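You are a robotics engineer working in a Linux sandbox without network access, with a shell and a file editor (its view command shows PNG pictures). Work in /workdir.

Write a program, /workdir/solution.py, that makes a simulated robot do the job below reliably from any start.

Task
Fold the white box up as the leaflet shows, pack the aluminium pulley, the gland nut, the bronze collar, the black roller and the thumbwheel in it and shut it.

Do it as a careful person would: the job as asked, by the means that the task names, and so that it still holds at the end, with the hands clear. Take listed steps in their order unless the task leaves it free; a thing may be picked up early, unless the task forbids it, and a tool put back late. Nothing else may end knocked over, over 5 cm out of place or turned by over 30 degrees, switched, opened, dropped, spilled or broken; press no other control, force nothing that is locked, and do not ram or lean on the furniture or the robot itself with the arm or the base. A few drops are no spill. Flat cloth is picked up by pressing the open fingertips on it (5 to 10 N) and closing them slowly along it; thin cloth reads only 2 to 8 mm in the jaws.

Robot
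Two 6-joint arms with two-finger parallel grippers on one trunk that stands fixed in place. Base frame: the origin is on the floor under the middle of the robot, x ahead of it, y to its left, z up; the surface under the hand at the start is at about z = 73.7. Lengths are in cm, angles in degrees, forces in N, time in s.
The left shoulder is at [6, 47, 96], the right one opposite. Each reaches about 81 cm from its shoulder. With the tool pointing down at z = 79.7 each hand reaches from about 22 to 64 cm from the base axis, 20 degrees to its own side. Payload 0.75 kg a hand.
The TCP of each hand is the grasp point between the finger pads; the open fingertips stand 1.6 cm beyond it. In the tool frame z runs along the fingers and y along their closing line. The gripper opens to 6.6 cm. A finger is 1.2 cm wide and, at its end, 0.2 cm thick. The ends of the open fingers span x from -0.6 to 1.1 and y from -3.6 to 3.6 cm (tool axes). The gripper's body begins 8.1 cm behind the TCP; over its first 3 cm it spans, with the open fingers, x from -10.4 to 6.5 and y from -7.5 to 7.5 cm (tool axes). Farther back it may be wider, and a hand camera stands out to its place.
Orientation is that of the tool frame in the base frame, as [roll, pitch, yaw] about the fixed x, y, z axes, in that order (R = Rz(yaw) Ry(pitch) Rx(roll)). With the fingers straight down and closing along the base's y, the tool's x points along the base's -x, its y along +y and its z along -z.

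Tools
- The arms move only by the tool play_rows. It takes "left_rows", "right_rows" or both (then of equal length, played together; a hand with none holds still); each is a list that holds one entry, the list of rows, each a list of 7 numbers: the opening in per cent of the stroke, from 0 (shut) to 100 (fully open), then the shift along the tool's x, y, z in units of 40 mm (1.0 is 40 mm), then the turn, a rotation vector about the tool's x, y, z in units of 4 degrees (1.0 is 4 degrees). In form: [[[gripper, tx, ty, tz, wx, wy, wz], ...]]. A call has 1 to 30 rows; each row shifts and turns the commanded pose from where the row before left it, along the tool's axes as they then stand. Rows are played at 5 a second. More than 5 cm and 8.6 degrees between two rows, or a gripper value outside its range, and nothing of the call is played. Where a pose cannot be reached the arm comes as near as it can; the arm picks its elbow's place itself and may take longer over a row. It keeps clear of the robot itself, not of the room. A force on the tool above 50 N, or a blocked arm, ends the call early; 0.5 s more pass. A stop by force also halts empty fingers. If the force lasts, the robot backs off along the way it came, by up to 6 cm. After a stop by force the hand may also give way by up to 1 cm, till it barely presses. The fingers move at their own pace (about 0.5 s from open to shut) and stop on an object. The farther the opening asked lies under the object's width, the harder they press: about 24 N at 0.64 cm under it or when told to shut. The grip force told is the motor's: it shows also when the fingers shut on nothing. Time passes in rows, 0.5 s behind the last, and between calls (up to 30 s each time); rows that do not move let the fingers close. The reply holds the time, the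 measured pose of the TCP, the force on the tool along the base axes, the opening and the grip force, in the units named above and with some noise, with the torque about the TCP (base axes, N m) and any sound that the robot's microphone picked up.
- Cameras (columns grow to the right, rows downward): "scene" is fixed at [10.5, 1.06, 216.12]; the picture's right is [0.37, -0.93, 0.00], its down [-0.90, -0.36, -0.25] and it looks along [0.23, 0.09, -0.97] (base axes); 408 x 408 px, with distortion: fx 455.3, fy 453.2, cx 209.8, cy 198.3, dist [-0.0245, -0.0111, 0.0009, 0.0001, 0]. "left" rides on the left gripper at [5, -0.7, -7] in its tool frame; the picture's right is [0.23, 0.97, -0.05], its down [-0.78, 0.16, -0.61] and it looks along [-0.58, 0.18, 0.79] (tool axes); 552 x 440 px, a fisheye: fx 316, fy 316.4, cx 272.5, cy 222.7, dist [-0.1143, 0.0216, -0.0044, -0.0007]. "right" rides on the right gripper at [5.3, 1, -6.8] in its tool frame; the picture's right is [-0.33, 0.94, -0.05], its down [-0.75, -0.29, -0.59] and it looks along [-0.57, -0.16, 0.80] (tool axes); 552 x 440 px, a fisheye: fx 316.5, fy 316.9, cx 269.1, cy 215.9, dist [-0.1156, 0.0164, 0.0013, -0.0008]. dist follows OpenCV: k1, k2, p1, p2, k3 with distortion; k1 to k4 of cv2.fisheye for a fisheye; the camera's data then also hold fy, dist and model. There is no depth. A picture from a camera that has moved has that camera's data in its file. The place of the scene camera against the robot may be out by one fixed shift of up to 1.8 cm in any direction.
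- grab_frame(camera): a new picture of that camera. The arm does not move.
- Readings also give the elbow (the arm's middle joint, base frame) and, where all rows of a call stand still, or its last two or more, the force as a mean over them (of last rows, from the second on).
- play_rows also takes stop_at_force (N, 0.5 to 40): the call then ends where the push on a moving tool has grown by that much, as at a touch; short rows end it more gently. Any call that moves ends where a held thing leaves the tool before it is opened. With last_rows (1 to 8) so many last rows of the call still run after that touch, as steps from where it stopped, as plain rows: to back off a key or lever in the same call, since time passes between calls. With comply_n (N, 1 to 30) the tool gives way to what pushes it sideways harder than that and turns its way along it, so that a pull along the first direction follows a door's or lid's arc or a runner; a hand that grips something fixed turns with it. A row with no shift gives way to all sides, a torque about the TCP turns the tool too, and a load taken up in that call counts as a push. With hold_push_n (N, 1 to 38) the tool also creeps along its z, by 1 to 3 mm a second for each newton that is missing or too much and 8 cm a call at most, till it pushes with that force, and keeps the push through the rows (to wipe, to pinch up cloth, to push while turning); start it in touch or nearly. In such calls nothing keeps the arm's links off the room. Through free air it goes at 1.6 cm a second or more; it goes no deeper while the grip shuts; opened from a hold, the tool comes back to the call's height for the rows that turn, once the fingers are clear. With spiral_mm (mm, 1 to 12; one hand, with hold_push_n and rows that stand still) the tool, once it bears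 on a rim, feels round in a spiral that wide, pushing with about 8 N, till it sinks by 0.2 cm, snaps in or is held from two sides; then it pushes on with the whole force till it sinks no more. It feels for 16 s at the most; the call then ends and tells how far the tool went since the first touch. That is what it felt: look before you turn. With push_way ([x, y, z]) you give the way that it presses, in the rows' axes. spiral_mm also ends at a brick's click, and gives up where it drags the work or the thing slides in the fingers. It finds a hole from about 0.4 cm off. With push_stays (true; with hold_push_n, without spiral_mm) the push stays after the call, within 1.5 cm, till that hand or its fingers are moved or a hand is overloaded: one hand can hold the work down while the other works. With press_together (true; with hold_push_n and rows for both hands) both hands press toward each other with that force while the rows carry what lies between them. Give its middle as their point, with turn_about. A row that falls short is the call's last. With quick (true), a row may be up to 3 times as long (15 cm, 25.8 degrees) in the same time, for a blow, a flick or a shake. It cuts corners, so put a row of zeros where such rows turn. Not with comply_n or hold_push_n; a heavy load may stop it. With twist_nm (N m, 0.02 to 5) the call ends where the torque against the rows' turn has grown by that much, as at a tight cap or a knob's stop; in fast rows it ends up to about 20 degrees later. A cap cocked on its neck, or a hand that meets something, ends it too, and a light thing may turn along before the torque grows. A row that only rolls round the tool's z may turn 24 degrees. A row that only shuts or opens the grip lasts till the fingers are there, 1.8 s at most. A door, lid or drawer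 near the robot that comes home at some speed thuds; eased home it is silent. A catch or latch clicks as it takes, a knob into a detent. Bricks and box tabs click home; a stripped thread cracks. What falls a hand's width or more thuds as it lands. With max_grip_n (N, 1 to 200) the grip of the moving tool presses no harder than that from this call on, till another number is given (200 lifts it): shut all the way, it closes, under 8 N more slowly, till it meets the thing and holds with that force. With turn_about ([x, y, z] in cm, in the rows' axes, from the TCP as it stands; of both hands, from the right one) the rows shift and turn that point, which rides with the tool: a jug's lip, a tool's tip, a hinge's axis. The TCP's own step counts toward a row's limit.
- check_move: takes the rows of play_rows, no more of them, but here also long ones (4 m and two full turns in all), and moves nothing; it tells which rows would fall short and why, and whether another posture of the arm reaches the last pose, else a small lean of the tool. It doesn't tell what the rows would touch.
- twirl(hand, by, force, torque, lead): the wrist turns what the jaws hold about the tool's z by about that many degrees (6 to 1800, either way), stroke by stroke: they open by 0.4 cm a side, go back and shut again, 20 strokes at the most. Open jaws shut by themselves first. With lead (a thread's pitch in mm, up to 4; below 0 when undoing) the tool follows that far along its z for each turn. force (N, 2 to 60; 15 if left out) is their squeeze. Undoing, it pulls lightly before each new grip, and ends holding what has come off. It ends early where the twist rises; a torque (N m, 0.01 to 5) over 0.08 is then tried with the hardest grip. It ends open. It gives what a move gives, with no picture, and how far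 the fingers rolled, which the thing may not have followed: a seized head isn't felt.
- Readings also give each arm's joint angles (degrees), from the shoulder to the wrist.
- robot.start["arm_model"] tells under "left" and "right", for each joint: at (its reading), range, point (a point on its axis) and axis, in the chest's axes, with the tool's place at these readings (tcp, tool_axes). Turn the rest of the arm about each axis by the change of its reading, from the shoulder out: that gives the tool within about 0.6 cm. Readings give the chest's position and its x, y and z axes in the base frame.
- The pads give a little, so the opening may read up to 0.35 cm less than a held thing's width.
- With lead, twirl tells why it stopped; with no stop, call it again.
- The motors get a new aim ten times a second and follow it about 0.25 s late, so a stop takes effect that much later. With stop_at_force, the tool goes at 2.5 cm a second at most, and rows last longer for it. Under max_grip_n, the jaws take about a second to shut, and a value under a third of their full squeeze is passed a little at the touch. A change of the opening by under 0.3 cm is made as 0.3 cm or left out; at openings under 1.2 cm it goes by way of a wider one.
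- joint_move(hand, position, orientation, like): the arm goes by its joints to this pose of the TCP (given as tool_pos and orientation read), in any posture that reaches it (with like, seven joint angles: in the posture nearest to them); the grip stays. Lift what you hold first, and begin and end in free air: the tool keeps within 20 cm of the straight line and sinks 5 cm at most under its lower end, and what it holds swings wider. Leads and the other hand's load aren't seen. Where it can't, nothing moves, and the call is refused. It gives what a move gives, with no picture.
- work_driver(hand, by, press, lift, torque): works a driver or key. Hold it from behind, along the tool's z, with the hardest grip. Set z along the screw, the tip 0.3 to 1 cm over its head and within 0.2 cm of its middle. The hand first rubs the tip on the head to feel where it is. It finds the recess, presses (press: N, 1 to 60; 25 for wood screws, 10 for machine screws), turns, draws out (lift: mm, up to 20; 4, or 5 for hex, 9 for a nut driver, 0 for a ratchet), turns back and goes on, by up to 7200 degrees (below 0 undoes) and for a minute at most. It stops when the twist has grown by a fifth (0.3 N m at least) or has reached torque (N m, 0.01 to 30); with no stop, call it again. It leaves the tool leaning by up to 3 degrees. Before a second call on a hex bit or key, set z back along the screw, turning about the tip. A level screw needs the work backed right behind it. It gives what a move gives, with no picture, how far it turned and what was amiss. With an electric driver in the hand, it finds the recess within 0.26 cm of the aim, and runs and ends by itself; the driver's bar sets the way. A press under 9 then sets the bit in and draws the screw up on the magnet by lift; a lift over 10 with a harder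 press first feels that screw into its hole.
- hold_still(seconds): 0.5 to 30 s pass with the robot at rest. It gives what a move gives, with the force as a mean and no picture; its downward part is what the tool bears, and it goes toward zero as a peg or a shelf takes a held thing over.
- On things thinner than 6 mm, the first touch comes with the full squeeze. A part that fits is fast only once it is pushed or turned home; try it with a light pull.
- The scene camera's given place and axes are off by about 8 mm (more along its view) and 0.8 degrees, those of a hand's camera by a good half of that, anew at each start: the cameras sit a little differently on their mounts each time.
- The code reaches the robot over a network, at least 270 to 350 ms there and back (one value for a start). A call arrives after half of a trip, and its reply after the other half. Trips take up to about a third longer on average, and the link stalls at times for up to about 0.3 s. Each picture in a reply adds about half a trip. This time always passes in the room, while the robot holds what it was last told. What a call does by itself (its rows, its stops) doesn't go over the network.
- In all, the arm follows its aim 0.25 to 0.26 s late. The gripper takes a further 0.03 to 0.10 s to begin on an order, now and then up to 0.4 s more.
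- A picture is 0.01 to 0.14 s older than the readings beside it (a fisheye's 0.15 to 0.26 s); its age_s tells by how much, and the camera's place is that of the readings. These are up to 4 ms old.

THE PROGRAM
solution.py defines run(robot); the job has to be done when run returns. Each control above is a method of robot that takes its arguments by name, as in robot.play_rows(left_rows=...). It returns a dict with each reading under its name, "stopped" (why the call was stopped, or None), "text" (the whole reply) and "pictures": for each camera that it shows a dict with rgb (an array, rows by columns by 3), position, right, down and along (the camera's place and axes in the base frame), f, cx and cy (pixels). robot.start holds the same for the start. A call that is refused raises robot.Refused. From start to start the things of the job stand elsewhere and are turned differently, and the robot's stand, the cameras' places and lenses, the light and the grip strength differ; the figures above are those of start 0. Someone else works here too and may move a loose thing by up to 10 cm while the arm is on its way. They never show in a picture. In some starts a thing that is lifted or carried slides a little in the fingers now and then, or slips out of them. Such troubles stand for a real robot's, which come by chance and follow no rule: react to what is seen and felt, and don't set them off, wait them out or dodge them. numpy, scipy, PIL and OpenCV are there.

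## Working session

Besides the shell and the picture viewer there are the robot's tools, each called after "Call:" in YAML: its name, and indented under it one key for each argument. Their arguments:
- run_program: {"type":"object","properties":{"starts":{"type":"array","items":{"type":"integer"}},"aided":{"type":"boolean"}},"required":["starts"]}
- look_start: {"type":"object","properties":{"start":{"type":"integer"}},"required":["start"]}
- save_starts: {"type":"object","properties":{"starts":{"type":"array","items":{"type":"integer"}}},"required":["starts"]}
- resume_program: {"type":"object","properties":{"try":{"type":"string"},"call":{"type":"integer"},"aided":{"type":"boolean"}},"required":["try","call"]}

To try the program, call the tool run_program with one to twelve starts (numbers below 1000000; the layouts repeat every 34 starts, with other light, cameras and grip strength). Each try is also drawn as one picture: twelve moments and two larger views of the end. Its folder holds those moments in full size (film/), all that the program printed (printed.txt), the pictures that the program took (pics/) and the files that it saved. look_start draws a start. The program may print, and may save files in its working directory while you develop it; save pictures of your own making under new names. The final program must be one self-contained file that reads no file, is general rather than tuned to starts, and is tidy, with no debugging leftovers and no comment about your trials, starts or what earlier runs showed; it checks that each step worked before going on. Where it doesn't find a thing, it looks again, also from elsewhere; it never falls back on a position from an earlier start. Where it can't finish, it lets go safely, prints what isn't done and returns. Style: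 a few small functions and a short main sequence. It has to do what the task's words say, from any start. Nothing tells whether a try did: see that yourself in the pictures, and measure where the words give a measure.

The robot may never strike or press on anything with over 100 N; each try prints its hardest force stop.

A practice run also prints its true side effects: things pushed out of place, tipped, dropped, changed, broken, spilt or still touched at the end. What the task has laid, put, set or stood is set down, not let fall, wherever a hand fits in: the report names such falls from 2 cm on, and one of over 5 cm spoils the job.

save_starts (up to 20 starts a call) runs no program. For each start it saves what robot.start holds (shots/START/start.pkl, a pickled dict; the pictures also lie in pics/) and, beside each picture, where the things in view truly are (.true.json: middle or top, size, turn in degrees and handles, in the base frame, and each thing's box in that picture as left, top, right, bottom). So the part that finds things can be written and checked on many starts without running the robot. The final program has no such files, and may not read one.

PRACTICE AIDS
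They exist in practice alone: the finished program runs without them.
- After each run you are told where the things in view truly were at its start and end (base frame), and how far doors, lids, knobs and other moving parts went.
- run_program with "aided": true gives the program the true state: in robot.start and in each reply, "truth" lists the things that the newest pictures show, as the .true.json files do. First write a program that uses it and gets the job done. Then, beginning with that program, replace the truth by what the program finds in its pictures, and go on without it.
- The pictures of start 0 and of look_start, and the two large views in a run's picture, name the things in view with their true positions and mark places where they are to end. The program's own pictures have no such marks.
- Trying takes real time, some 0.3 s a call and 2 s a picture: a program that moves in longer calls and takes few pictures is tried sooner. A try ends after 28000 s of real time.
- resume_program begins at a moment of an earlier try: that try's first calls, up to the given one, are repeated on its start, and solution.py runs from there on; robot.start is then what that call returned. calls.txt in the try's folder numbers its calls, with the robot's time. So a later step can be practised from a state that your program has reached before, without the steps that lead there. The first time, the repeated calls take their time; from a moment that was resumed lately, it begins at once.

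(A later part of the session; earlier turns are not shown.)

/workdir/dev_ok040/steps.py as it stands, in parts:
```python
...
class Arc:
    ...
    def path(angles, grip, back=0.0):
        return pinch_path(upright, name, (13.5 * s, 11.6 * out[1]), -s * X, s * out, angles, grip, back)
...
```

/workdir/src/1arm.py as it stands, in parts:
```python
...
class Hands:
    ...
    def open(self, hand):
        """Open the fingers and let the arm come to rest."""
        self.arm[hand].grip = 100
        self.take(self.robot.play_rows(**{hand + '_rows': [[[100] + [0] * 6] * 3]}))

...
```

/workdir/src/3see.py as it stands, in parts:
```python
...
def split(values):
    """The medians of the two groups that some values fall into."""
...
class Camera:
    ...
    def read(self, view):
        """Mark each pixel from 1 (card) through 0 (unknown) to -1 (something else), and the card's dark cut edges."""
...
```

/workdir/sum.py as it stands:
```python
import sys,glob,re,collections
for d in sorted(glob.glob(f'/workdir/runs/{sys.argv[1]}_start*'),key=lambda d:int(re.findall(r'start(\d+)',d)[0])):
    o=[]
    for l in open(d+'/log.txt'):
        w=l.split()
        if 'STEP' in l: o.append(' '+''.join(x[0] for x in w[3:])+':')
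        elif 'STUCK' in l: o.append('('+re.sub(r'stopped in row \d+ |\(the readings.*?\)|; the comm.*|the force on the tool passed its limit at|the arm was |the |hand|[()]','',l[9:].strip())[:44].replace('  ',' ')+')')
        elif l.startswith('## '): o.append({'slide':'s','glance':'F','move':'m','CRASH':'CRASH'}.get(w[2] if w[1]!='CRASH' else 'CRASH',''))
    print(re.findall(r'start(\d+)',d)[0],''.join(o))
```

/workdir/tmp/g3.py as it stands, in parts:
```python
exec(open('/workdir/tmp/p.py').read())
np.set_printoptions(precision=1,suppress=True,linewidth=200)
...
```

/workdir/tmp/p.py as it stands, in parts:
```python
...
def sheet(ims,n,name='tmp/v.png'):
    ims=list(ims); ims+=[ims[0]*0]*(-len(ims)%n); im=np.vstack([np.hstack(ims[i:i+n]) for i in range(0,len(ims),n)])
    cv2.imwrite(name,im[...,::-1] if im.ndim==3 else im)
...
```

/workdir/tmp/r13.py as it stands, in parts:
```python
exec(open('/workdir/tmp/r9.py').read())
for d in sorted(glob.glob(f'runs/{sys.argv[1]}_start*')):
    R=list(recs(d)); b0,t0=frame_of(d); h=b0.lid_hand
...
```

Call:
run_program:
  starts: [136,137,138,139,140,141,142,143,144,145,159,164]

```text
start 136: the program ran to its end; ended at 1430 s after 687 calls; force stops 0; side effects: none; picture: runs/064_start136/film.png
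truly, at the start (base frame, cm): white box middle [41.6, 4.1, 73.8], turned 7.0 degrees; aluminium pulley middle [50.1, -24.2, 74.6], turned -140.0 degrees; white box inside top [41.6, 4.3, 74.0], turned 7.0 degrees; gland nut middle [44.2, -33.2, 74.6], turned 104.0 degrees; bronze collar middle [39.8, 51.4, 74.7], turned -133.0 degrees; black roller middle [59.6, -29.4, 74.6], turned 151.0 degrees; thumbwheel middle [25.9, 40.6, 74.5], turned 42.0 degrees; white box left back ear middle [27.7, 13.1, 73.8], turned to 0.0 degrees (shut 90.0, open 0.0); white box back wall middle [40.3, 14.8, 73.8], turned to -0.0 degrees (shut 90.0, open 0.0); white box left lid wing middle [27.4, 23.8, 73.8], turned to 0.0 degrees (shut 90.0, open 0.0); white box lid middle [39.0, 24.9, 73.8], turned to 0.0 degrees (shut 90.0, open 0.0); white box left side middle [29.0, 2.5, 73.8], turned to 0.0 degrees (shut 90.0, open 0.0); white box left front ear middle [30.4, -8.1, 73.8], turned to -0.0 degrees (shut 90.0, open 0.0); white box inner wall middle [43.7, -12.2, 73.8], turned to -0.0 degrees (shut 90.0, open 0.0); white box wall top middle [43.3, -9.4, 73.8], turned to -0.0 degrees (shut 90.0, open 0.0); white box front wall middle [43.0, -6.5, 73.8], turned to -0.0 degrees (shut 90.0, open 0.0)
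truly, at the end (base frame, cm): white box middle [33.8, 1.4, 73.8], turned -1.0 degrees; white box inside top [33.8, 1.5, 74.0], turned -1.0 degrees
truly, parts that move: white box left back ear turns from 90 (shut) to 0 (open) degrees: 0 at the start, -76.8 to 160.4 on the way, 89.6 at the end; white box back wall turns from 90 (shut) to 0 (open) degrees: -0 at the start, -0.7 to 90.5 on the way, 89.7 at the end; white box left lid wing turns from 90 (shut) to 0 (open) degrees: 0 at the start, 0 to 155 on the way, 90.6 at the end; white box lid turns from 90 (shut) to 0 (open) degrees: 0 at the start, 0 to 90.3 on the way, 90.3 at the end; white box left side turns from 90 (shut) to 0 (open) degrees: 0 at the start, 0 to 160.7 on the way, 89.2 at the end; white box left front ear turns from 90 (shut) to 0 (open) degrees: -0 at the start, -76.8 to 159 on the way, 89.6 at the end; white box inner wall turns from 90 (shut) to 0 (open) degrees: -0 at the start, -0 to 109.7 on the way, 99.1 at the end; white box wall top turns from 90 (shut) to 0 (open) degrees: -0 at the start, -0.3 to 97.6 on the way, 80 at the end

start 137: the program ran to its end; ended at 1286 s after 619 calls; force stops 0; side effects: none; picture: runs/064_start137/film.png
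truly, at the start (base frame, cm): white box middle [33.2, -3.9, 74.5], turned -13.0 degrees; aluminium pulley middle [40.1, -33.7, 75.3], turned -158.0 degrees; white box inside top [33.2, -3.7, 74.7], turned -13.0 degrees; gland nut middle [49.2, -28.3, 75.3], turned -8.0 degrees; bronze collar middle [55.6, 10.9, 75.4], turned -72.0 degrees; black roller middle [58.1, 31.0, 75.3], turned -152.0 degrees; thumbwheel middle [54.0, -35.7, 75.2], turned 60.0 degrees; white box back wall middle [35.7, 6.6, 74.5], turned to -0.0 degrees (shut 90.0, open 0.0); white box lid middle [38.1, 16.5, 74.5], turned to 0.0 degrees (shut 90.0, open 0.0); white box left back ear middle [23.3, 9.5, 74.5], turned to 0.0 degrees (shut 90.0, open 0.0); white box left lid wing middle [26.8, 19.5, 74.5], turned to 0.0 degrees (shut 90.0, open 0.0); white box right back ear middle [48.0, 3.6, 74.5], turned to 0.0 degrees (shut 90.0, open 0.0); white box left side middle [20.8, -0.9, 74.5], turned to 0.0 degrees (shut 90.0, open 0.0); white box right lid wing middle [49.5, 14.1, 74.5], turned to 0.0 degrees (shut 90.0, open 0.0); white box right front ear middle [43.1, -17.3, 74.5], turned to -0.0 degrees (shut 90.0, open 0.0); white box right side middle [45.6, -6.8, 74.5], turned to 0.0 degrees (shut 90.0, open 0.0)
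truly, at the end (base frame, cm): white box middle [34.2, 2.3, 74.5], turned -1.0 degrees; white box inside top [34.2, 2.4, 74.7], turned -1.0 degrees; white box back wall middle [34.4, 10.4, 77.1], turned to 89.7 degrees (shut 90.0, open 0.0)
truly, parts that move: white box back wall turns from 90 (shut) to 0 (open) degrees: -0 at the start, -1.1 to 90.5 on the way, 89.7 at the end; white box lid turns from 90 (shut) to 0 (open) degrees: 0 at the start, -0.1 to 92.8 on the way, 92.8 at the end; white box left back ear turns from 90 (shut) to 0 (open) degrees: 0 at the start, -78 to 161.2 on the way, 89.6 at the end; white box left lid wing turns from 90 (shut) to 0 (open) degrees: 0 at the start, 0 to 153.5 on the way, 89.2 at the end; white box right back ear turns from 90 (shut) to 0 (open) degrees: 0 at the start, -77.7 to 157.7 on the way, 89.6 at the end; white box left side turns from 90 (shut) to 0 (open) degrees: 0 at the start, 0 to 160.9 on the way, 89.5 at the end; white box right lid wing turns from 90 (shut) to 0 (open) degrees: 0 at the start, 0 to 153.3 on the way, 90 at the end; white box right front ear turns from 90 (shut) to 0 (open) degrees: -0 at the start, -77.8 to 158.6 on the way, 89.6 at the end

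start 138: the program ran to its end; ended at 1339 s after 625 calls; force stops 0; side effects: none; picture: runs/064_start138/film.png
truly, at the start (base frame, cm): white box middle [43.5, -9.0, 73.6], turned 3.0 degrees; aluminium pulley middle [35.1, 35.2, 74.3], turned -86.0 degrees; white box inside top [43.5, -8.8, 73.7], turned 3.0 degrees; gland nut middle [46.6, -33.7, 74.3], turned 94.0 degrees; bronze collar middle [60.1, 27.3, 74.4], turned 71.0 degrees; black roller middle [39.0, -37.5, 74.3], turned 106.0 degrees; thumbwheel middle [32.3, -27.4, 74.3], turned 126.0 degrees; white box left front ear middle [31.5, -20.5, 73.6], turned to -0.0 degrees (shut 90.0, open 0.0); white box front wall middle [44.1, -19.7, 73.6], turned to -0.0 degrees (shut 90.0, open 0.0); white box wall top middle [44.3, -22.6, 73.6], turned to -0.0 degrees (shut 90.0, open 0.0); white box inner wall middle [44.5, -25.4, 73.6], turned to -0.0 degrees (shut 90.0, open 0.0); white box left side middle [30.8, -9.7, 73.6], turned to 0.0 degrees (shut 90.0, open 0.0); white box left back ear middle [30.2, 0.9, 73.6], turned to 0.0 degrees (shut 90.0, open 0.0); white box left lid wing middle [30.6, 11.5, 73.6], turned to 0.0 degrees (shut 90.0, open 0.0); white box back wall middle [42.9, 1.7, 73.6], turned to -0.0 degrees (shut 90.0, open 0.0); white box lid middle [42.3, 11.9, 73.6], turned to 0.0 degrees (shut 90.0, open 0.0)
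truly, at the end (base frame, cm): white box middle [36.3, 3.1, 73.6], turned -10.0 degrees; white box inside top [36.3, 3.2, 73.7], turned -10.0 degrees
truly, parts that move: white box left front ear turns from 90 (shut) to 0 (open) degrees: -0 at the start, -76.1 to 160.4 on the way, 89.6 at the end; white box front wall turns from 90 (shut) to 0 (open) degrees: -0 at the start, -0.3 to 90.5 on the way, 89.5 at the end; white box wall top turns from 90 (shut) to 0 (open) degrees: -0 at the start, -0.2 to 97.3 on the way, 80.5 at the end; white box inner wall turns from 90 (shut) to 0 (open) degrees: -0 at the start, -0 to 110.1 on the way, 98.6 at the end; white box left side turns from 90 (shut) to 0 (open) degrees: 0 at the start, 0 to 160.5 on the way, 89.7 at the end; white box left back ear turns from 90 (shut) to 0 (open) degrees: 0 at the start, -76 to 159 on the way, 89.5 at the end; white box left lid wing turns from 90 (shut) to 0 (open) degrees: 0 at the start, 0 to 154.4 on the way, 90.5 at the end; white box back wall turns from 90 (shut) to 0 (open) degrees: -0 at the start, -2.2 to 90.5 on the way, 87.8 at the end

start 139: the program ran to its end; ended at 1324 s after 637 calls; force stops 0; side effects: none; picture: runs/064_start139/film.png
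truly, at the start (base frame, cm): white box middle [43.1, -11.1, 74.4], turned -12.0 degrees; aluminium pulley middle [46.3, -41.5, 75.2], turned 131.0 degrees; white box inside top [43.1, -11.0, 74.6], turned -12.0 degrees; gland nut middle [39.3, -45.7, 75.2], turned -118.0 degrees; bronze collar middle [65.8, -35.8, 75.3], turned -6.0 degrees; black roller middle [36.2, 22.5, 75.2], turned 140.0 degrees; thumbwheel middle [52.8, 24.6, 75.1], turned 123.0 degrees; white box inner wall middle [39.8, -27.3, 74.4], turned to -0.0 degrees (shut 90.0, open 0.0); white box wall top middle [40.4, -24.5, 74.4], turned to -0.0 degrees (shut 90.0, open 0.0); white box front wall middle [41.0, -21.7, 74.4], turned to -0.0 degrees (shut 90.0, open 0.0); white box left front ear middle [28.5, -19.1, 74.4], turned to -0.0 degrees (shut 90.0, open 0.0); white box left back ear middle [32.8, 1.9, 74.4], turned to 0.0 degrees (shut 90.0, open 0.0); white box left lid wing middle [35.9, 12.0, 74.4], turned to 0.0 degrees (shut 90.0, open 0.0); white box right front ear middle [53.4, -24.2, 74.4], turned to -0.0 degrees (shut 90.0, open 0.0); white box left side middle [30.6, -8.6, 74.4], turned to 0.0 degrees (shut 90.0, open 0.0); white box back wall middle [45.3, -0.6, 74.4], turned to -0.0 degrees (shut 90.0, open 0.0)
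truly, at the end (base frame, cm): white box middle [37.2, 1.8, 74.4], turned 2.0 degrees; white box inside top [37.2, 2.0, 74.6], turned 2.0 degrees
truly, parts that move: white box inner wall turns from 90 (shut) to 0 (open) degrees: -0 at the start, -0 to 110.1 on the way, 99 at the end; white box wall top turns from 90 (shut) to 0 (open) degrees: -0 at the start, -0.2 to 97 on the way, 80.1 at the end; white box front wall turns from 90 (shut) to 0 (open) degrees: -0 at the start, -3.3 to 90.6 on the way, 89.5 at the end; white box left front ear turns from 90 (shut) to 0 (open) degrees: -0 at the start, -76.2 to 159.6 on the way, 89.6 at the end; white box left back ear turns from 90 (shut) to 0 (open) degrees: 0 at the start, -76.1 to 160.2 on the way, 89.6 at the end; white box left lid wing turns from 90 (shut) to 0 (open) degrees: 0 at the start, 0 to 154.5 on the way, 90.4 at the end; white box right front ear turns from 90 (shut) to 0 (open) degrees: -0 at the start, -67.1 to 157 on the way, 89.6 at the end; white box left side turns from 90 (shut) to 0 (open) degrees: 0 at the start, 0 to 160.5 on the way, 89.4 at the end

start 140: the program ran to its end; ended at 1302 s after 622 calls; force stops 0; side effects: none; picture: runs/064_start140/film.png
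truly, at the start (base frame, cm): white box middle [46.2, -4.8, 73.2], turned 2.0 degrees; aluminium pulley middle [39.5, -33.7, 73.9], turned -105.0 degrees; white box inside top [46.2, -4.6, 73.3], turned 2.0 degrees; gland nut middle [44.6, 39.0, 73.9], turned 45.0 degrees; bronze collar middle [55.7, -25.5, 74.0], turned -89.0 degrees; black roller middle [27.8, 40.8, 73.9], turned 75.0 degrees; thumbwheel middle [66.2, -30.1, 73.9], turned 169.0 degrees; white box left front ear middle [33.9, -16.0, 73.2], turned to -0.0 degrees (shut 90.0, open 0.0); white box wall top middle [46.7, -18.4, 73.2], turned to -0.0 degrees (shut 90.0, open 0.0); white box front wall middle [46.6, -15.5, 73.2], turned to -0.0 degrees (shut 90.0, open 0.0); white box inner wall middle [46.8, -21.2, 73.2], turned to -0.0 degrees (shut 90.0, open 0.0); white box left side middle [33.5, -5.3, 73.2], turned to 0.0 degrees (shut 90.0, open 0.0); white box right front ear middle [59.3, -15.0, 73.2], turned to -0.0 degrees (shut 90.0, open 0.0); white box left back ear middle [33.1, 5.4, 73.2], turned to 0.0 degrees (shut 90.0, open 0.0); white box left lid wing middle [33.7, 16.0, 73.2], turned to 0.0 degrees (shut 90.0, open 0.0); white box back wall middle [45.8, 6.0, 73.2], turned to -0.0 degrees (shut 90.0, open 0.0)
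truly, at the end (base frame, cm): white box middle [34.6, 2.4, 73.2], turned -7.0 degrees; white box inside top [34.6, 2.6, 73.3], turned -7.0 degrees
truly, parts that move: white box left front ear turns from 90 (shut) to 0 (open) degrees: -0 at the start, -75.6 to 160.3 on the way, 89.6 at the end; white box wall top turns from 90 (shut) to 0 (open) degrees: -0 at the start, -0.2 to 97.6 on the way, 80.8 at the end; white box front wall turns from 90 (shut) to 0 (open) degrees: -0 at the start, -2.6 to 90.5 on the way, 89.5 at the end; white box inner wall turns from 90 (shut) to 0 (open) degrees: -0 at the start, -0 to 110.2 on the way, 98.3 at the end; white box left side turns from 90 (shut) to 0 (open) degrees: 0 at the start, 0 to 160.2 on the way, 90 at the end; white box right front ear turns from 90 (shut) to 0 (open) degrees: -0 at the start, -74.5 to 158.9 on the way, 89.6 at the end; white box left back ear turns from 90 (shut) to 0 (open) degrees: 0 at the start, -75.5 to 159.5 on the way, 89.5 at the end; white box left lid wing turns from 90 (shut) to 0 (open) degrees: 0 at the start, 0 to 154.6 on the way, 90.6 at the end

start 141: the program ran to its end; ended at 1306 s after 623 calls; force stops 0; side effects: none; picture: runs/064_start141/film.png
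truly, at the start (base frame, cm): white box middle [44.8, 9.7, 73.8], turned 41.0 degrees; aluminium pulley middle [44.2, -32.3, 74.6], turned -116.0 degrees; white box inside top [44.7, 9.8, 74.0], turned 41.0 degrees; gland nut middle [61.1, 39.1, 74.6], turned 17.0 degrees; bronze collar middle [34.8, -21.5, 74.7], turned -132.0 degrees; black roller middle [53.9, 30.7, 74.6], turned -44.0 degrees; thumbwheel middle [62.3, -18.6, 74.5], turned 67.0 degrees; white box left front ear middle [42.4, -6.7, 73.8], turned to -0.0 degrees (shut 90.0, open 0.0); white box left side middle [35.3, 1.3, 73.8], turned to 0.0 degrees (shut 90.0, open 0.0); white box back wall middle [37.7, 17.8, 73.8], turned to -0.0 degrees (shut 90.0, open 0.0); white box lid middle [31.0, 25.4, 73.8], turned to -0.0 degrees (shut 90.0, open 0.0); white box right lid wing middle [39.6, 33.4, 73.8], turned to 0.0 degrees (shut 90.0, open 0.0); white box right back ear middle [47.3, 26.1, 73.8], turned to 0.0 degrees (shut 90.0, open 0.0); white box left back ear middle [28.2, 9.3, 73.8], turned to 0.0 degrees (shut 90.0, open 0.0); white box front wall middle [51.9, 1.7, 73.8], turned to -0.0 degrees (shut 90.0, open 0.0); white box left lid wing middle [22.0, 18.0, 73.8], turned to 0.0 degrees (shut 90.0, open 0.0)
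truly, at the end (base frame, cm): white box middle [37.9, 2.7, 73.8], turned -8.0 degrees; white box inside top [37.9, 2.9, 74.0], turned -8.0 degrees
truly, parts that move: white box left front ear turns from 90 (shut) to 0 (open) degrees: -0 at the start, -76 to 160.4 on the way, 89.6 at the end; white box left side turns from 90 (shut) to 0 (open) degrees: 0 at the start, 0 to 160.4 on the way, 90 at the end; white box back wall turns from 90 (shut) to 0 (open) degrees: -0 at the start, -1.2 to 90.5 on the way, 87.5 at the end; white box lid turns from 90 (shut) to 0 (open) degrees: -0 at the start, -0 to 93.2 on the way, 92.4 at the end; white box right lid wing turns from 90 (shut) to 0 (open) degrees: 0 at the start, 0 to 154.3 on the way, 90.3 at the end; white box right back ear turns from 90 (shut) to 0 (open) degrees: 0 at the start, -78.2 to 161.5 on the way, 89.4 at the end; white box left back ear turns from 90 (shut) to 0 (open) degrees: 0 at the start, -75.9 to 160.3 on the way, 89.5 at the end; white box front wall turns from 90 (shut) to 0 (open) degrees: -0 at the start, -4 to 90.6 on the way, 89.5 at the end

start 142: the program ran to its end; ended at 1367 s after 649 calls; force stops 0; side effects: none; picture: runs/064_start142/film.png
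truly, at the start (base frame, cm): white box middle [45.9, -7.3, 75.0], turned -13.0 degrees; aluminium pulley middle [49.5, 29.7, 75.8], turned -162.0 degrees; white box inside top [45.9, -7.1, 75.2], turned -13.0 degrees; gland nut middle [67.1, 29.7, 75.8], turned -14.0 degrees; bronze collar middle [51.9, -31.8, 75.9], turned 11.0 degrees; black roller middle [43.7, -30.3, 75.8], turned -121.0 degrees; thumbwheel middle [35.3, -26.8, 75.7], turned 153.0 degrees; white box left back ear middle [35.8, 5.9, 75.0], turned to 0.0 degrees (shut 90.0, open 0.0); white box left lid wing middle [39.1, 16.0, 75.0], turned to 0.0 degrees (shut 90.0, open 0.0); white box left side middle [33.4, -4.6, 75.0], turned to 0.0 degrees (shut 90.0, open 0.0); white box left front ear middle [31.1, -15.1, 75.0], turned to -0.0 degrees (shut 90.0, open 0.0); white box back wall middle [48.2, 3.2, 75.0], turned to -0.0 degrees (shut 90.0, open 0.0); white box lid middle [50.4, 13.1, 75.0], turned to 0.0 degrees (shut 90.0, open 0.0); white box front wall middle [43.5, -17.8, 75.0], turned to -0.0 degrees (shut 90.0, open 0.0); white box wall top middle [42.9, -20.6, 75.0], turned to -0.0 degrees (shut 90.0, open 0.0); white box inner wall middle [42.3, -23.4, 75.0], turned to -0.0 degrees (shut 90.0, open 0.0)
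truly, at the end (base frame, cm): white box middle [40.5, 0.6, 75.0], turned -5.0 degrees; white box inside top [40.5, 0.8, 75.2], turned -5.0 degrees
truly, parts that move: white box left back ear turns from 90 (shut) to 0 (open) degrees: 0 at the start, -78.9 to 160 on the way, 89.5 at the end; white box left lid wing turns from 90 (shut) to 0 (open) degrees: 0 at the start, 0 to 154.7 on the way, 90.5 at the end; white box left side turns from 90 (shut) to 0 (open) degrees: 0 at the start, 0 to 161.2 on the way, 90.1 at the end; white box left front ear turns from 90 (shut) to 0 (open) degrees: -0 at the start, -78.9 to 161.3 on the way, 89.6 at the end; white box back wall turns from 90 (shut) to 0 (open) degrees: -0 at the start, -1.9 to 90.5 on the way, 87.7 at the end; white box lid turns from 90 (shut) to 0 (open) degrees: 0 at the start, 0 to 94.8 on the way, 94.8 at the end; white box front wall turns from 90 (shut) to 0 (open) degrees: -0 at the start, -2.8 to 90.6 on the way, 89.5 at the end; white box wall top turns from 90 (shut) to 0 (open) degrees: -0 at the start, -0.1 to 97.5 on the way, 82.1 at the end

start 143: the program ran to its end; ended at 1343 s after 636 calls; force stops 0; side effects: none; picture: runs/064_start143/film.png
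truly, at the start (base frame, cm): white box middle [46.7, -8.4, 75.0], turned 19.0 degrees; aluminium pulley middle [40.4, -39.7, 75.8], turned 108.0 degrees; white box inside top [46.6, -8.2, 75.2], turned 19.0 degrees; gland nut middle [63.0, -30.1, 75.8], turned -42.0 degrees; bronze collar middle [52.4, 31.1, 75.9], turned -17.0 degrees; black roller middle [40.5, -30.4, 75.8], turned -128.0 degrees; thumbwheel middle [49.7, 36.8, 75.7], turned 90.0 degrees; white box lid middle [39.7, 11.4, 75.0], turned to 0.0 degrees (shut 90.0, open 0.0); white box left front ear middle [38.2, -22.7, 75.0], turned to -0.0 degrees (shut 90.0, open 0.0); white box left lid wing middle [28.6, 7.8, 75.0], turned to 0.0 degrees (shut 90.0, open 0.0); white box left side middle [34.7, -12.6, 75.0], turned to 0.0 degrees (shut 90.0, open 0.0); white box back wall middle [43.1, 1.8, 75.0], turned to -0.0 degrees (shut 90.0, open 0.0); white box left back ear middle [31.1, -2.5, 75.0], turned to 0.0 degrees (shut 90.0, open 0.0); white box lid flap middle [36.5, 20.6, 75.0], turned to 0.0 degrees (shut 90.0, open 0.0); white box front wall middle [50.2, -18.5, 75.0], turned to -0.0 degrees (shut 90.0, open 0.0); white box wall top middle [51.2, -21.2, 75.0], turned to -0.0 degrees (shut 90.0, open 0.0)
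truly, at the end (base frame, cm): white box middle [38.1, 2.1, 75.0], turned -1.0 degrees; white box inside top [38.1, 2.3, 75.2], turned -1.0 degrees; white box back wall middle [38.3, 10.4, 77.6], turned to 87.7 degrees (shut 90.0, open 0.0)
truly, parts that move: white box lid turns from 90 (shut) to 0 (open) degrees: 0 at the start, -0.1 to 94.8 on the way, 94.8 at the end; white box left front ear turns from 90 (shut) to 0 (open) degrees: -0 at the start, -75.2 to 160.1 on the way, 89.6 at the end; white box left lid wing turns from 90 (shut) to 0 (open) degrees: 0 at the start, 0 to 154.7 on the way, 90.6 at the end; white box left side turns from 90 (shut) to 0 (open) degrees: 0 at the start, 0 to 160.1 on the way, 90 at the end; white box back wall turns from 90 (shut) to 0 (open) degrees: -0 at the start, -1.2 to 90.5 on the way, 87.7 at the end; white box left back ear turns from 90 (shut) to 0 (open) degrees: 0 at the start, -75.2 to 159.2 on the way, 89.5 at the end; white box lid flap turns from 90 (shut) to 0 (open) degrees: 0 at the start, -28.5 to 125.3 on the way, 85 at the end; white box front wall turns from 90 (shut) to 0 (open) degrees: -0 at the start, -2.9 to 90.5 on the way, 89.5 at the end

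start 144: the program ran to its end; ended at 1544 s after 728 calls; force stops 0; side effects: none; picture: runs/064_start144/film.png
truly, at the start (base frame, cm): white box middle [42.7, 7.3, 74.7], turned -13.0 degrees; aluminium pulley middle [47.4, 45.8, 75.5], turned -64.0 degrees; white box inside top [42.8, 7.5, 74.9], turned -13.0 degrees; gland nut middle [45.3, -24.3, 75.5], turned -122.0 degrees; bronze collar middle [59.8, 39.2, 75.6], turned -95.0 degrees; black roller middle [30.6, -29.8, 75.5], turned 140.0 degrees; thumbwheel middle [35.3, -17.7, 75.4], turned -39.0 degrees; white box inner wall middle [39.0, -8.7, 74.7], turned to -0.0 degrees (shut 90.0, open 0.0); white box wall top middle [39.7, -6.0, 74.7], turned to -0.0 degrees (shut 90.0, open 0.0); white box front wall middle [40.3, -3.2, 74.7], turned to -0.0 degrees (shut 90.0, open 0.0); white box left front ear middle [27.9, -0.3, 74.7], turned to -0.0 degrees (shut 90.0, open 0.0); white box lid middle [47.4, 27.7, 74.7], turned to 0.0 degrees (shut 90.0, open 0.0); white box lid flap middle [49.6, 37.2, 74.7], turned to 0.0 degrees (shut 90.0, open 0.0); white box left lid wing middle [36.1, 30.6, 74.7], turned to 0.0 degrees (shut 90.0, open 0.0); white box back wall middle [45.1, 17.8, 74.7], turned to -0.0 degrees (shut 90.0, open 0.0); white box right lid wing middle [58.8, 25.4, 74.7], turned to 0.0 degrees (shut 90.0, open 0.0)
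truly, at the end (base frame, cm): white box inside top [34.4, 2.4, 74.9], turned -7.0 degrees; white box back wall middle [35.4, 10.4, 77.3], turned to 88.3 degrees (shut 90.0, open 0.0)
truly, parts that move: white box inner wall turns from 90 (shut) to 0 (open) degrees: -0 at the start, -0 to 109.2 on the way, 99.1 at the end; white box wall top turns from 90 (shut) to 0 (open) degrees: -0 at the start, -0.3 to 97.4 on the way, 80 at the end; white box front wall turns from 90 (shut) to 0 (open) degrees: -0 at the start, -1.3 to 90.5 on the way, 89.5 at the end; white box left front ear turns from 90 (shut) to 0 (open) degrees: -0 at the start, -76.3 to 160.1 on the way, 89.6 at the end; white box lid turns from 90 (shut) to 0 (open) degrees: 0 at the start, -0.1 to 91.5 on the way, 91.5 at the end; white box lid flap turns from 90 (shut) to 0 (open) degrees: 0 at the start, -28.6 to 125.3 on the way, 88.4 at the end; white box left lid wing turns from 90 (shut) to 0 (open) degrees: 0 at the start, 0 to 154.4 on the way, 90.5 at the end; white box back wall turns from 90 (shut) to 0 (open) degrees: -0 at the start, -2 to 90.5 on the way, 88.3 at the end

start 145: the program ran to its end; ended at 1498 s after 711 calls; force stops 1, the hardest at 50 N; side effects: none; picture: runs/064_start145/film.png
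truly, at the start (base frame, cm): white box middle [40.4, -12.7, 73.2], turned 38.0 degrees; aluminium pulley middle [34.2, -41.2, 74.0], turned 29.0 degrees; white box inside top [40.3, -12.5, 73.4], turned 38.0 degrees; gland nut middle [26.8, -31.1, 74.0], turned 52.0 degrees; bronze collar middle [46.9, 26.7, 74.1], turned 14.0 degrees; black roller middle [55.9, -37.5, 74.0], turned -174.0 degrees; thumbwheel middle [58.3, 26.7, 73.9], turned -105.0 degrees; white box left front ear middle [37.1, -29.0, 73.2], turned to -0.0 degrees (shut 90.0, open 0.0); white box left side middle [30.4, -20.5, 73.2], turned to 0.0 degrees (shut 90.0, open 0.0); white box front wall middle [47.1, -21.1, 73.2], turned to -0.0 degrees (shut 90.0, open 0.0); white box wall top middle [48.8, -23.3, 73.2], turned to -0.0 degrees (shut 90.0, open 0.0); white box inner wall middle [50.6, -25.6, 73.2], turned to -0.0 degrees (shut 90.0, open 0.0); white box left back ear middle [23.8, -12.2, 73.2], turned to 0.0 degrees (shut 90.0, open 0.0); white box back wall middle [33.7, -4.2, 73.2], turned to -0.0 degrees (shut 90.0, open 0.0); white box lid middle [27.4, 3.8, 73.2], turned to -0.0 degrees (shut 90.0, open 0.0); white box right front ear middle [57.0, -13.2, 73.2], turned to -0.0 degrees (shut 90.0, open 0.0)
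truly, at the end (base frame, cm): white box middle [35.5, 2.4, 73.2], turned -7.0 degrees; white box inside top [35.5, 2.6, 73.4], turned -7.0 degrees
truly, parts that move: white box left front ear turns from 90 (shut) to 0 (open) degrees: -0 at the start, -78.8 to 161.1 on the way, 89.6 at the end; white box left side turns from 90 (shut) to 0 (open) degrees: 0 at the start, 0 to 161.2 on the way, 89.5 at the end; white box front wall turns from 90 (shut) to 0 (open) degrees: -0 at the start, -2.6 to 90.6 on the way, 89.5 at the end; white box wall top turns from 90 (shut) to 0 (open) degrees: -0 at the start, -0.3 to 97.9 on the way, 81.4 at the end; white box inner wall turns from 90 (shut) to 0 (open) degrees: -0 at the start, -0 to 109.6 on the way, 97.7 at the end; white box left back ear turns from 90 (shut) to 0 (open) degrees: 0 at the start, -78.8 to 159.2 on the way, 89.5 at the end; white box back wall turns from 90 (shut) to 0 (open) degrees: -0 at the start, -2.5 to 90.5 on the way, 89.1 at the end; white box lid turns from 90 (shut) to 0 (open) degrees: -0 at the start, -0 to 93.4 on the way, 93.4 at the end

start 159: the program ran to its end; ended at 1434 s after 705 calls; force stops 0; side effects: none; picture: runs/064_start159/film.png
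truly, at the start (base frame, cm): white box middle [38.5, -10.9, 73.3], turned 44.0 degrees; aluminium pulley middle [53.2, -46.7, 74.1], turned -54.0 degrees; white box inside top [38.4, -10.8, 73.5], turned 44.0 degrees; gland nut middle [22.7, 31.5, 74.1], turned 167.0 degrees; bronze collar middle [46.3, -36.1, 74.2], turned 9.0 degrees; black roller middle [57.1, -34.9, 74.1], turned 37.0 degrees; thumbwheel middle [42.7, 21.6, 74.0], turned -33.0 degrees; white box right back ear middle [40.2, 5.6, 73.3], turned to 0.0 degrees (shut 90.0, open 0.0); white box left front ear middle [36.8, -27.4, 73.3], turned to -0.0 degrees (shut 90.0, open 0.0); white box right lid wing middle [32.1, 12.5, 73.3], turned to 0.0 degrees (shut 90.0, open 0.0); white box back wall middle [31.1, -3.2, 73.3], turned to -0.0 degrees (shut 90.0, open 0.0); white box lid middle [24.0, 4.2, 73.3], turned to -0.0 degrees (shut 90.0, open 0.0); white box right side middle [47.7, -2.1, 73.3], turned to 0.0 degrees (shut 90.0, open 0.0); white box inner wall middle [49.9, -22.7, 73.3], turned to -0.0 degrees (shut 90.0, open 0.0); white box wall top middle [48.0, -20.7, 73.3], turned to -0.0 degrees (shut 90.0, open 0.0); white box front wall middle [45.9, -18.6, 73.3], turned to -0.0 degrees (shut 90.0, open 0.0)
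truly, at the end (base frame, cm): white box inside top [33.6, 1.3, 73.5], turned -1.0 degrees
truly, parts that move: white box right back ear turns from 90 (shut) to 0 (open) degrees: 0 at the start, -74.9 to 160.1 on the way, 89.5 at the end; white box left front ear turns from 90 (shut) to 0 (open) degrees: -0 at the start, -75.8 to 160.5 on the way, 89.6 at the end; white box right lid wing turns from 90 (shut) to 0 (open) degrees: 0 at the start, 0 to 148 on the way, 88 at the end; white box back wall turns from 90 (shut) to 0 (open) degrees: -0 at the start, -2.1 to 90.5 on the way, 87.7 at the end; white box lid turns from 90 (shut) to 0 (open) degrees: -0 at the start, -0.1 to 94.8 on the way, 94.8 at the end; white box right side turns from 90 (shut) to 0 (open) degrees: 0 at the start, 0 to 160.1 on the way, 90 at the end; white box inner wall turns from 90 (shut) to 0 (open) degrees: -0 at the start, -0 to 110 on the way, 98.3 at the end; white box wall top turns from 90 (shut) to 0 (open) degrees: -0 at the start, -0.2 to 97.4 on the way, 80.8 at the end

start 164: the program ran to its end; ended at 1489 s after 701 calls; force stops 0; side effects: none; picture: runs/064_start164/film.png
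truly, at the start (base frame, cm): white box middle [37.4, 3.2, 73.5], turned 35.0 degrees; aluminium pulley middle [31.1, 38.6, 74.3], turned -122.0 degrees; white box inside top [37.3, 3.3, 73.7], turned 35.0 degrees; gland nut middle [39.9, 38.4, 74.3], turned 97.0 degrees; bronze collar middle [26.8, -18.7, 74.4], turned 15.0 degrees; black roller middle [34.0, -29.8, 74.3], turned 106.0 degrees; thumbwheel middle [57.3, -29.4, 74.2], turned 80.0 degrees; white box left front ear middle [33.2, -12.9, 73.5], turned to -0.0 degrees (shut 90.0, open 0.0); white box left side middle [27.0, -4.1, 73.5], turned to 0.0 degrees (shut 90.0, open 0.0); white box back wall middle [31.2, 11.9, 73.5], turned to -0.0 degrees (shut 90.0, open 0.0); white box front wall middle [43.6, -5.6, 73.5], turned to -0.0 degrees (shut 90.0, open 0.0); white box wall top middle [45.2, -8.0, 73.5], turned to -0.0 degrees (shut 90.0, open 0.0); white box lid middle [25.3, 20.3, 73.5], turned to -0.0 degrees (shut 90.0, open 0.0); white box inner wall middle [46.9, -10.3, 73.5], turned to -0.0 degrees (shut 90.0, open 0.0); white box right back ear middle [41.6, 19.2, 73.5], turned to 0.0 degrees (shut 90.0, open 0.0); white box right lid wing middle [34.7, 27.3, 73.5], turned to 0.0 degrees (shut 90.0, open 0.0)
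truly, at the end (base frame, cm): white box middle [33.1, 2.9, 73.5], turned -5.0 degrees; white box inside top [33.1, 3.0, 73.7], turned -5.0 degrees; white box back wall middle [33.8, 11.0, 76.1], turned to 89.9 degrees (shut 90.0, open 0.0)
truly, parts that move: white box left front ear turns from 90 (shut) to 0 (open) degrees: -0 at the start, -78.3 to 157.2 on the way, 89.6 at the end; white box left side turns from 90 (shut) to 0 (open) degrees: 0 at the start, 0 to 161.1 on the way, 89.2 at the end; white box back wall turns from 90 (shut) to 0 (open) degrees: -0 at the start, -0.5 to 90.5 on the way, 89.9 at the end; white box front wall turns from 90 (shut) to 0 (open) degrees: -0 at the start, -1.1 to 90.6 on the way, 89.5 at the end; white box wall top turns from 90 (shut) to 0 (open) degrees: -0 at the start, -0.3 to 89.2 on the way, 79.7 at the end; white box lid turns from 90 (shut) to 0 (open) degrees: -0 at the start, -0.2 to 90.7 on the way, 90.7 at the end; white box inner wall turns from 90 (shut) to 0 (open) degrees: -0 at the start, -0 to 109.2 on the way, 99.4 at the end; white box right back ear turns from 90 (shut) to 0 (open) degrees: 0 at the start, -77.5 to 158.5 on the way, 89.6 at the end
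```

```bash
cd /workdir; python sum.py 064; cat runs/064_start*/printed.txt | head; ls runs/064_start136/film; grep -h "STUCK" runs/064_start*/log.txt | cut -c1-140
```

```text
136  fs:ssF ns:sF nfe:F nbe:F fbe:msF ffe:sF fw:F(tabs of inner wall have not clicked home)F(tabs of inner wall have not clicked home)F bw:sF fw:sF nw:sF f:Fs P:m N:m C:m R:m T:m l:F
137  fs:mF ns:msF nfe:F nbe:F fbe:ssF ffe:sF fw:F(tabs of inner wall have not clicked home)F bw:sF fw:F nw:F f:F P:m N:m C:m R:m T:m l:F
138  fs:msF ns:mmsF nfe:F nbe:F fbe:sF ffe:sF fw:F bw:sF fw:F nw:F f:sFs P:m N:m C:m R:m T:m l:sF
139  fs:mmsF ns:sF nfe:F nbe:F fbe:sF ffe:sF fw:F(tabs of inner wall have not clicked home)F bw:sF fw:F nw:F f:Fs P:m N:m C:m R:m T:m l:sF
140  fs:msF ns:sF nfe:F nbe:F fbe:sF ffe:sF fw:F bw:mmsF fw:F nw:F f:sFs P:m N:m C:m R:m T:m l:sF
141  fs:mssF ns:msF nfe:F nbe:F fbe:sF ffe:sF fw:F bw:sF fw:F nw:F f:sFs P:m N:m C:m R:m T:m l:sF
142  fs:mmmmsF ns:sF nfe:F nbe:F fbe:sF ffe:sF fw:F bw:sF fw:sF nw:F f:sFs P:m N:m C:m R:m T:m l:sF
143  fs:msF ns:sF nfe:F nbe:msF fbe:sF ffe:sF fw:F bw:msF fw:F nw:F f:sFs P:m N:m C:m R:m T:m l:sF
144  fs:mmmssF ns:sF nfe:F nbe:F fbe:sF ffe:sF fw:mF(tabs of inner wall have not clicked home)F(tabs of inner wall have not clicked home)F bw:sF fw:sF nw:F f:sFs P:m N:m C:m R:m T:m l:sF
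145  fs:msF ns:sF nfe:sF nbe:msF fbe:sF ffe:sF fw:F(tabs of inner wall have not clicked home)F(left : 50 N )F bw:sF fw:F nw:F f:sFs P:m N:m C:m R:m T:m l:sF
159  fs:msF ns:sF(near side has not come up)sF nfe:sF nbe:msF fbe:sF ffe:sF fw:F bw:sF fw:F nw:F f:Fs P:m N:m C:m R:m T:m l:F
164  fs:mmsF ns:sF nfe:sF nbe:sF fbe:sF ffe:sF fw:F(tabs of inner wall have not clicked home)F(tabs of inner wall have not clicked home)F bw:mmsF fw:F nw:F f:sF P:m N:m C:m R:m T:m l:F
00_0s.png
01_47s.png
02_81s.png
03_143s.png
04_227s.png
05_358s.png
06_492s.png
07_679s.png
08_841s.png
09_1040s.png
10_1220s.png
11_1430s.png
   STUCK the tabs of the inner wall have not clicked home
   STUCK the tabs of the inner wall have not clicked home
   STUCK the tabs of the inner wall have not clicked home
   STUCK the tabs of the inner wall have not clicked home
   STUCK the tabs of the inner wall have not clicked home
   STUCK the tabs of the inner wall have not clicked home
   STUCK the tabs of the inner wall have not clicked home
   STUCK stopped in row 4 (left hand): the force on the tool passed its limit at 50 N (the readings are from after the stop); the commanded 
   STUCK the near side has not come up
   STUCK the tabs of the inner wall have not clicked home
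   STUCK the tabs of the inner wall have not clicked home
```

```bash
cd /workdir && cat > tmp/ends.py <<'E'
exec(open('/workdir/tmp/p.py').read())
ims=[]
for d in sorted(glob.glob(f'runs/{sys.argv[1]}_start*')):
    im=cv2.imread(sorted(glob.glob(d+'/film/*.png'))[-1]); im=cv2.resize(im,(340,340)); cv2.putText(im,d[-3:],(5,20),0,.7,(0,255,255),2); ims.append(im[...,::-1])
sheet(ims,4)
E
python tmp/ends.py 064; ls runs/064_start136/pics | tail -12
```

```text
701_left.json
701_left.png
714_left.json
714_left.png
718_right.json
718_right.png
724_left.json
724_left.png
745_left.json
745_left.png
750_right.json
750_right.png
```

View /workdir/tmp/v.png

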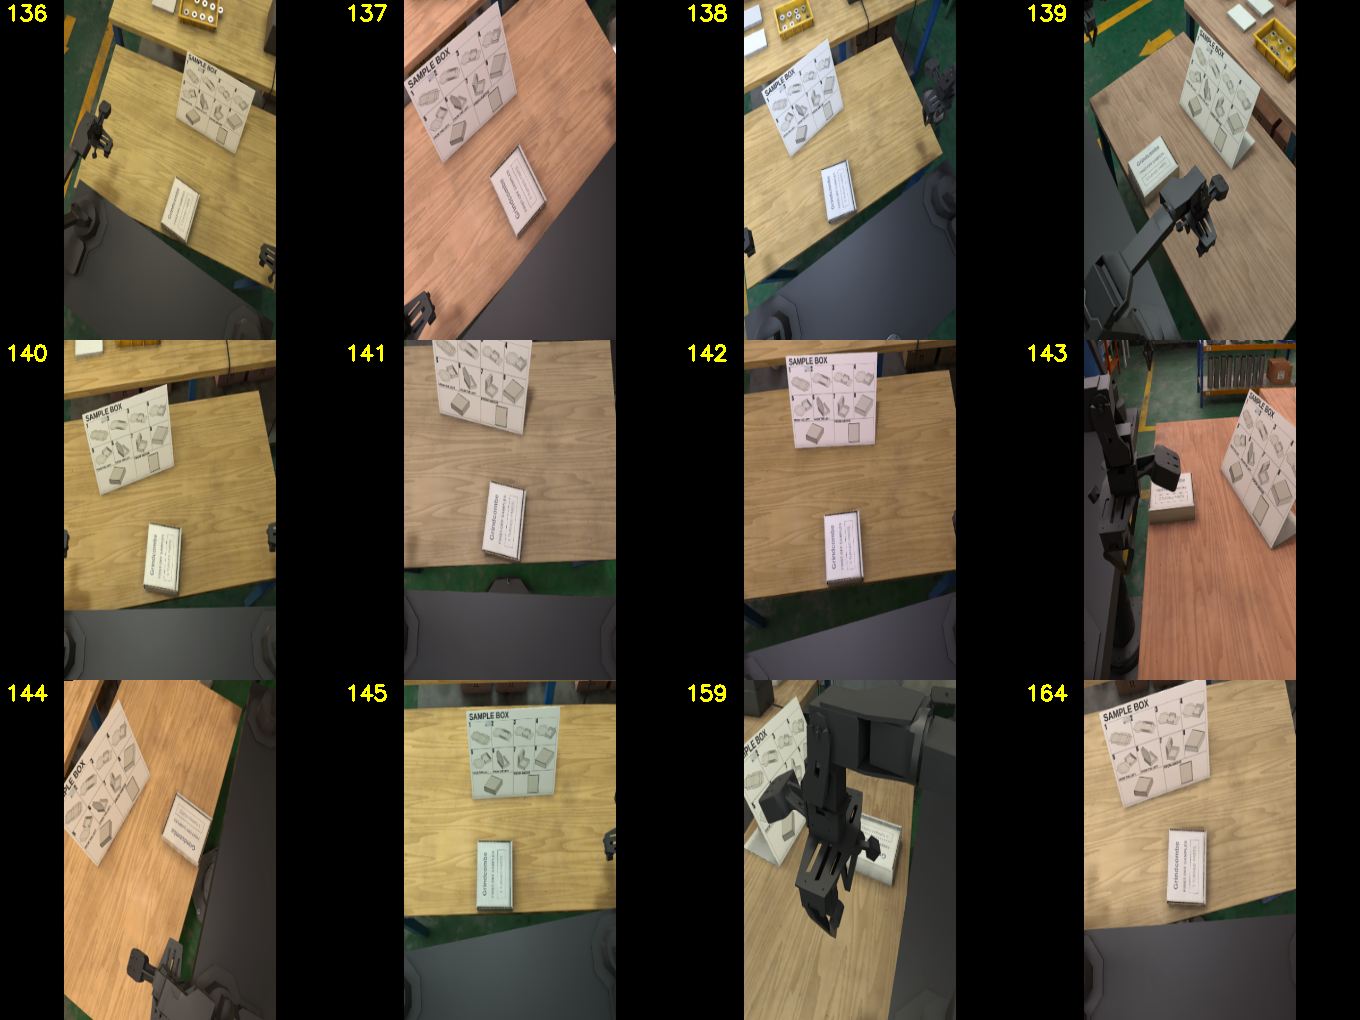

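```bash
cd /workdir && cat > tmp/ends2.py <<'E'
exec(open('/workdir/tmp/p.py').read())
ims=[]
for d in sorted(glob.glob(f'runs/{sys.argv[1]}_start*')):
    P=sorted(glob.glob(d+'/pics/*.png'),key=lambda p:int(os.path.basename(p).split('_')[0]))
    for p in (P[-4],P[-1]):
        im=cv2.imread(p)[0:260,106:446].copy(); cv2.putText(im,d[-3:],(5,20),0,.7,(0,255,255),2); ims.append(im[...,::-1])
sheet(ims,4)
E
python tmp/ends2.py 064
```

```text
(no output)
```

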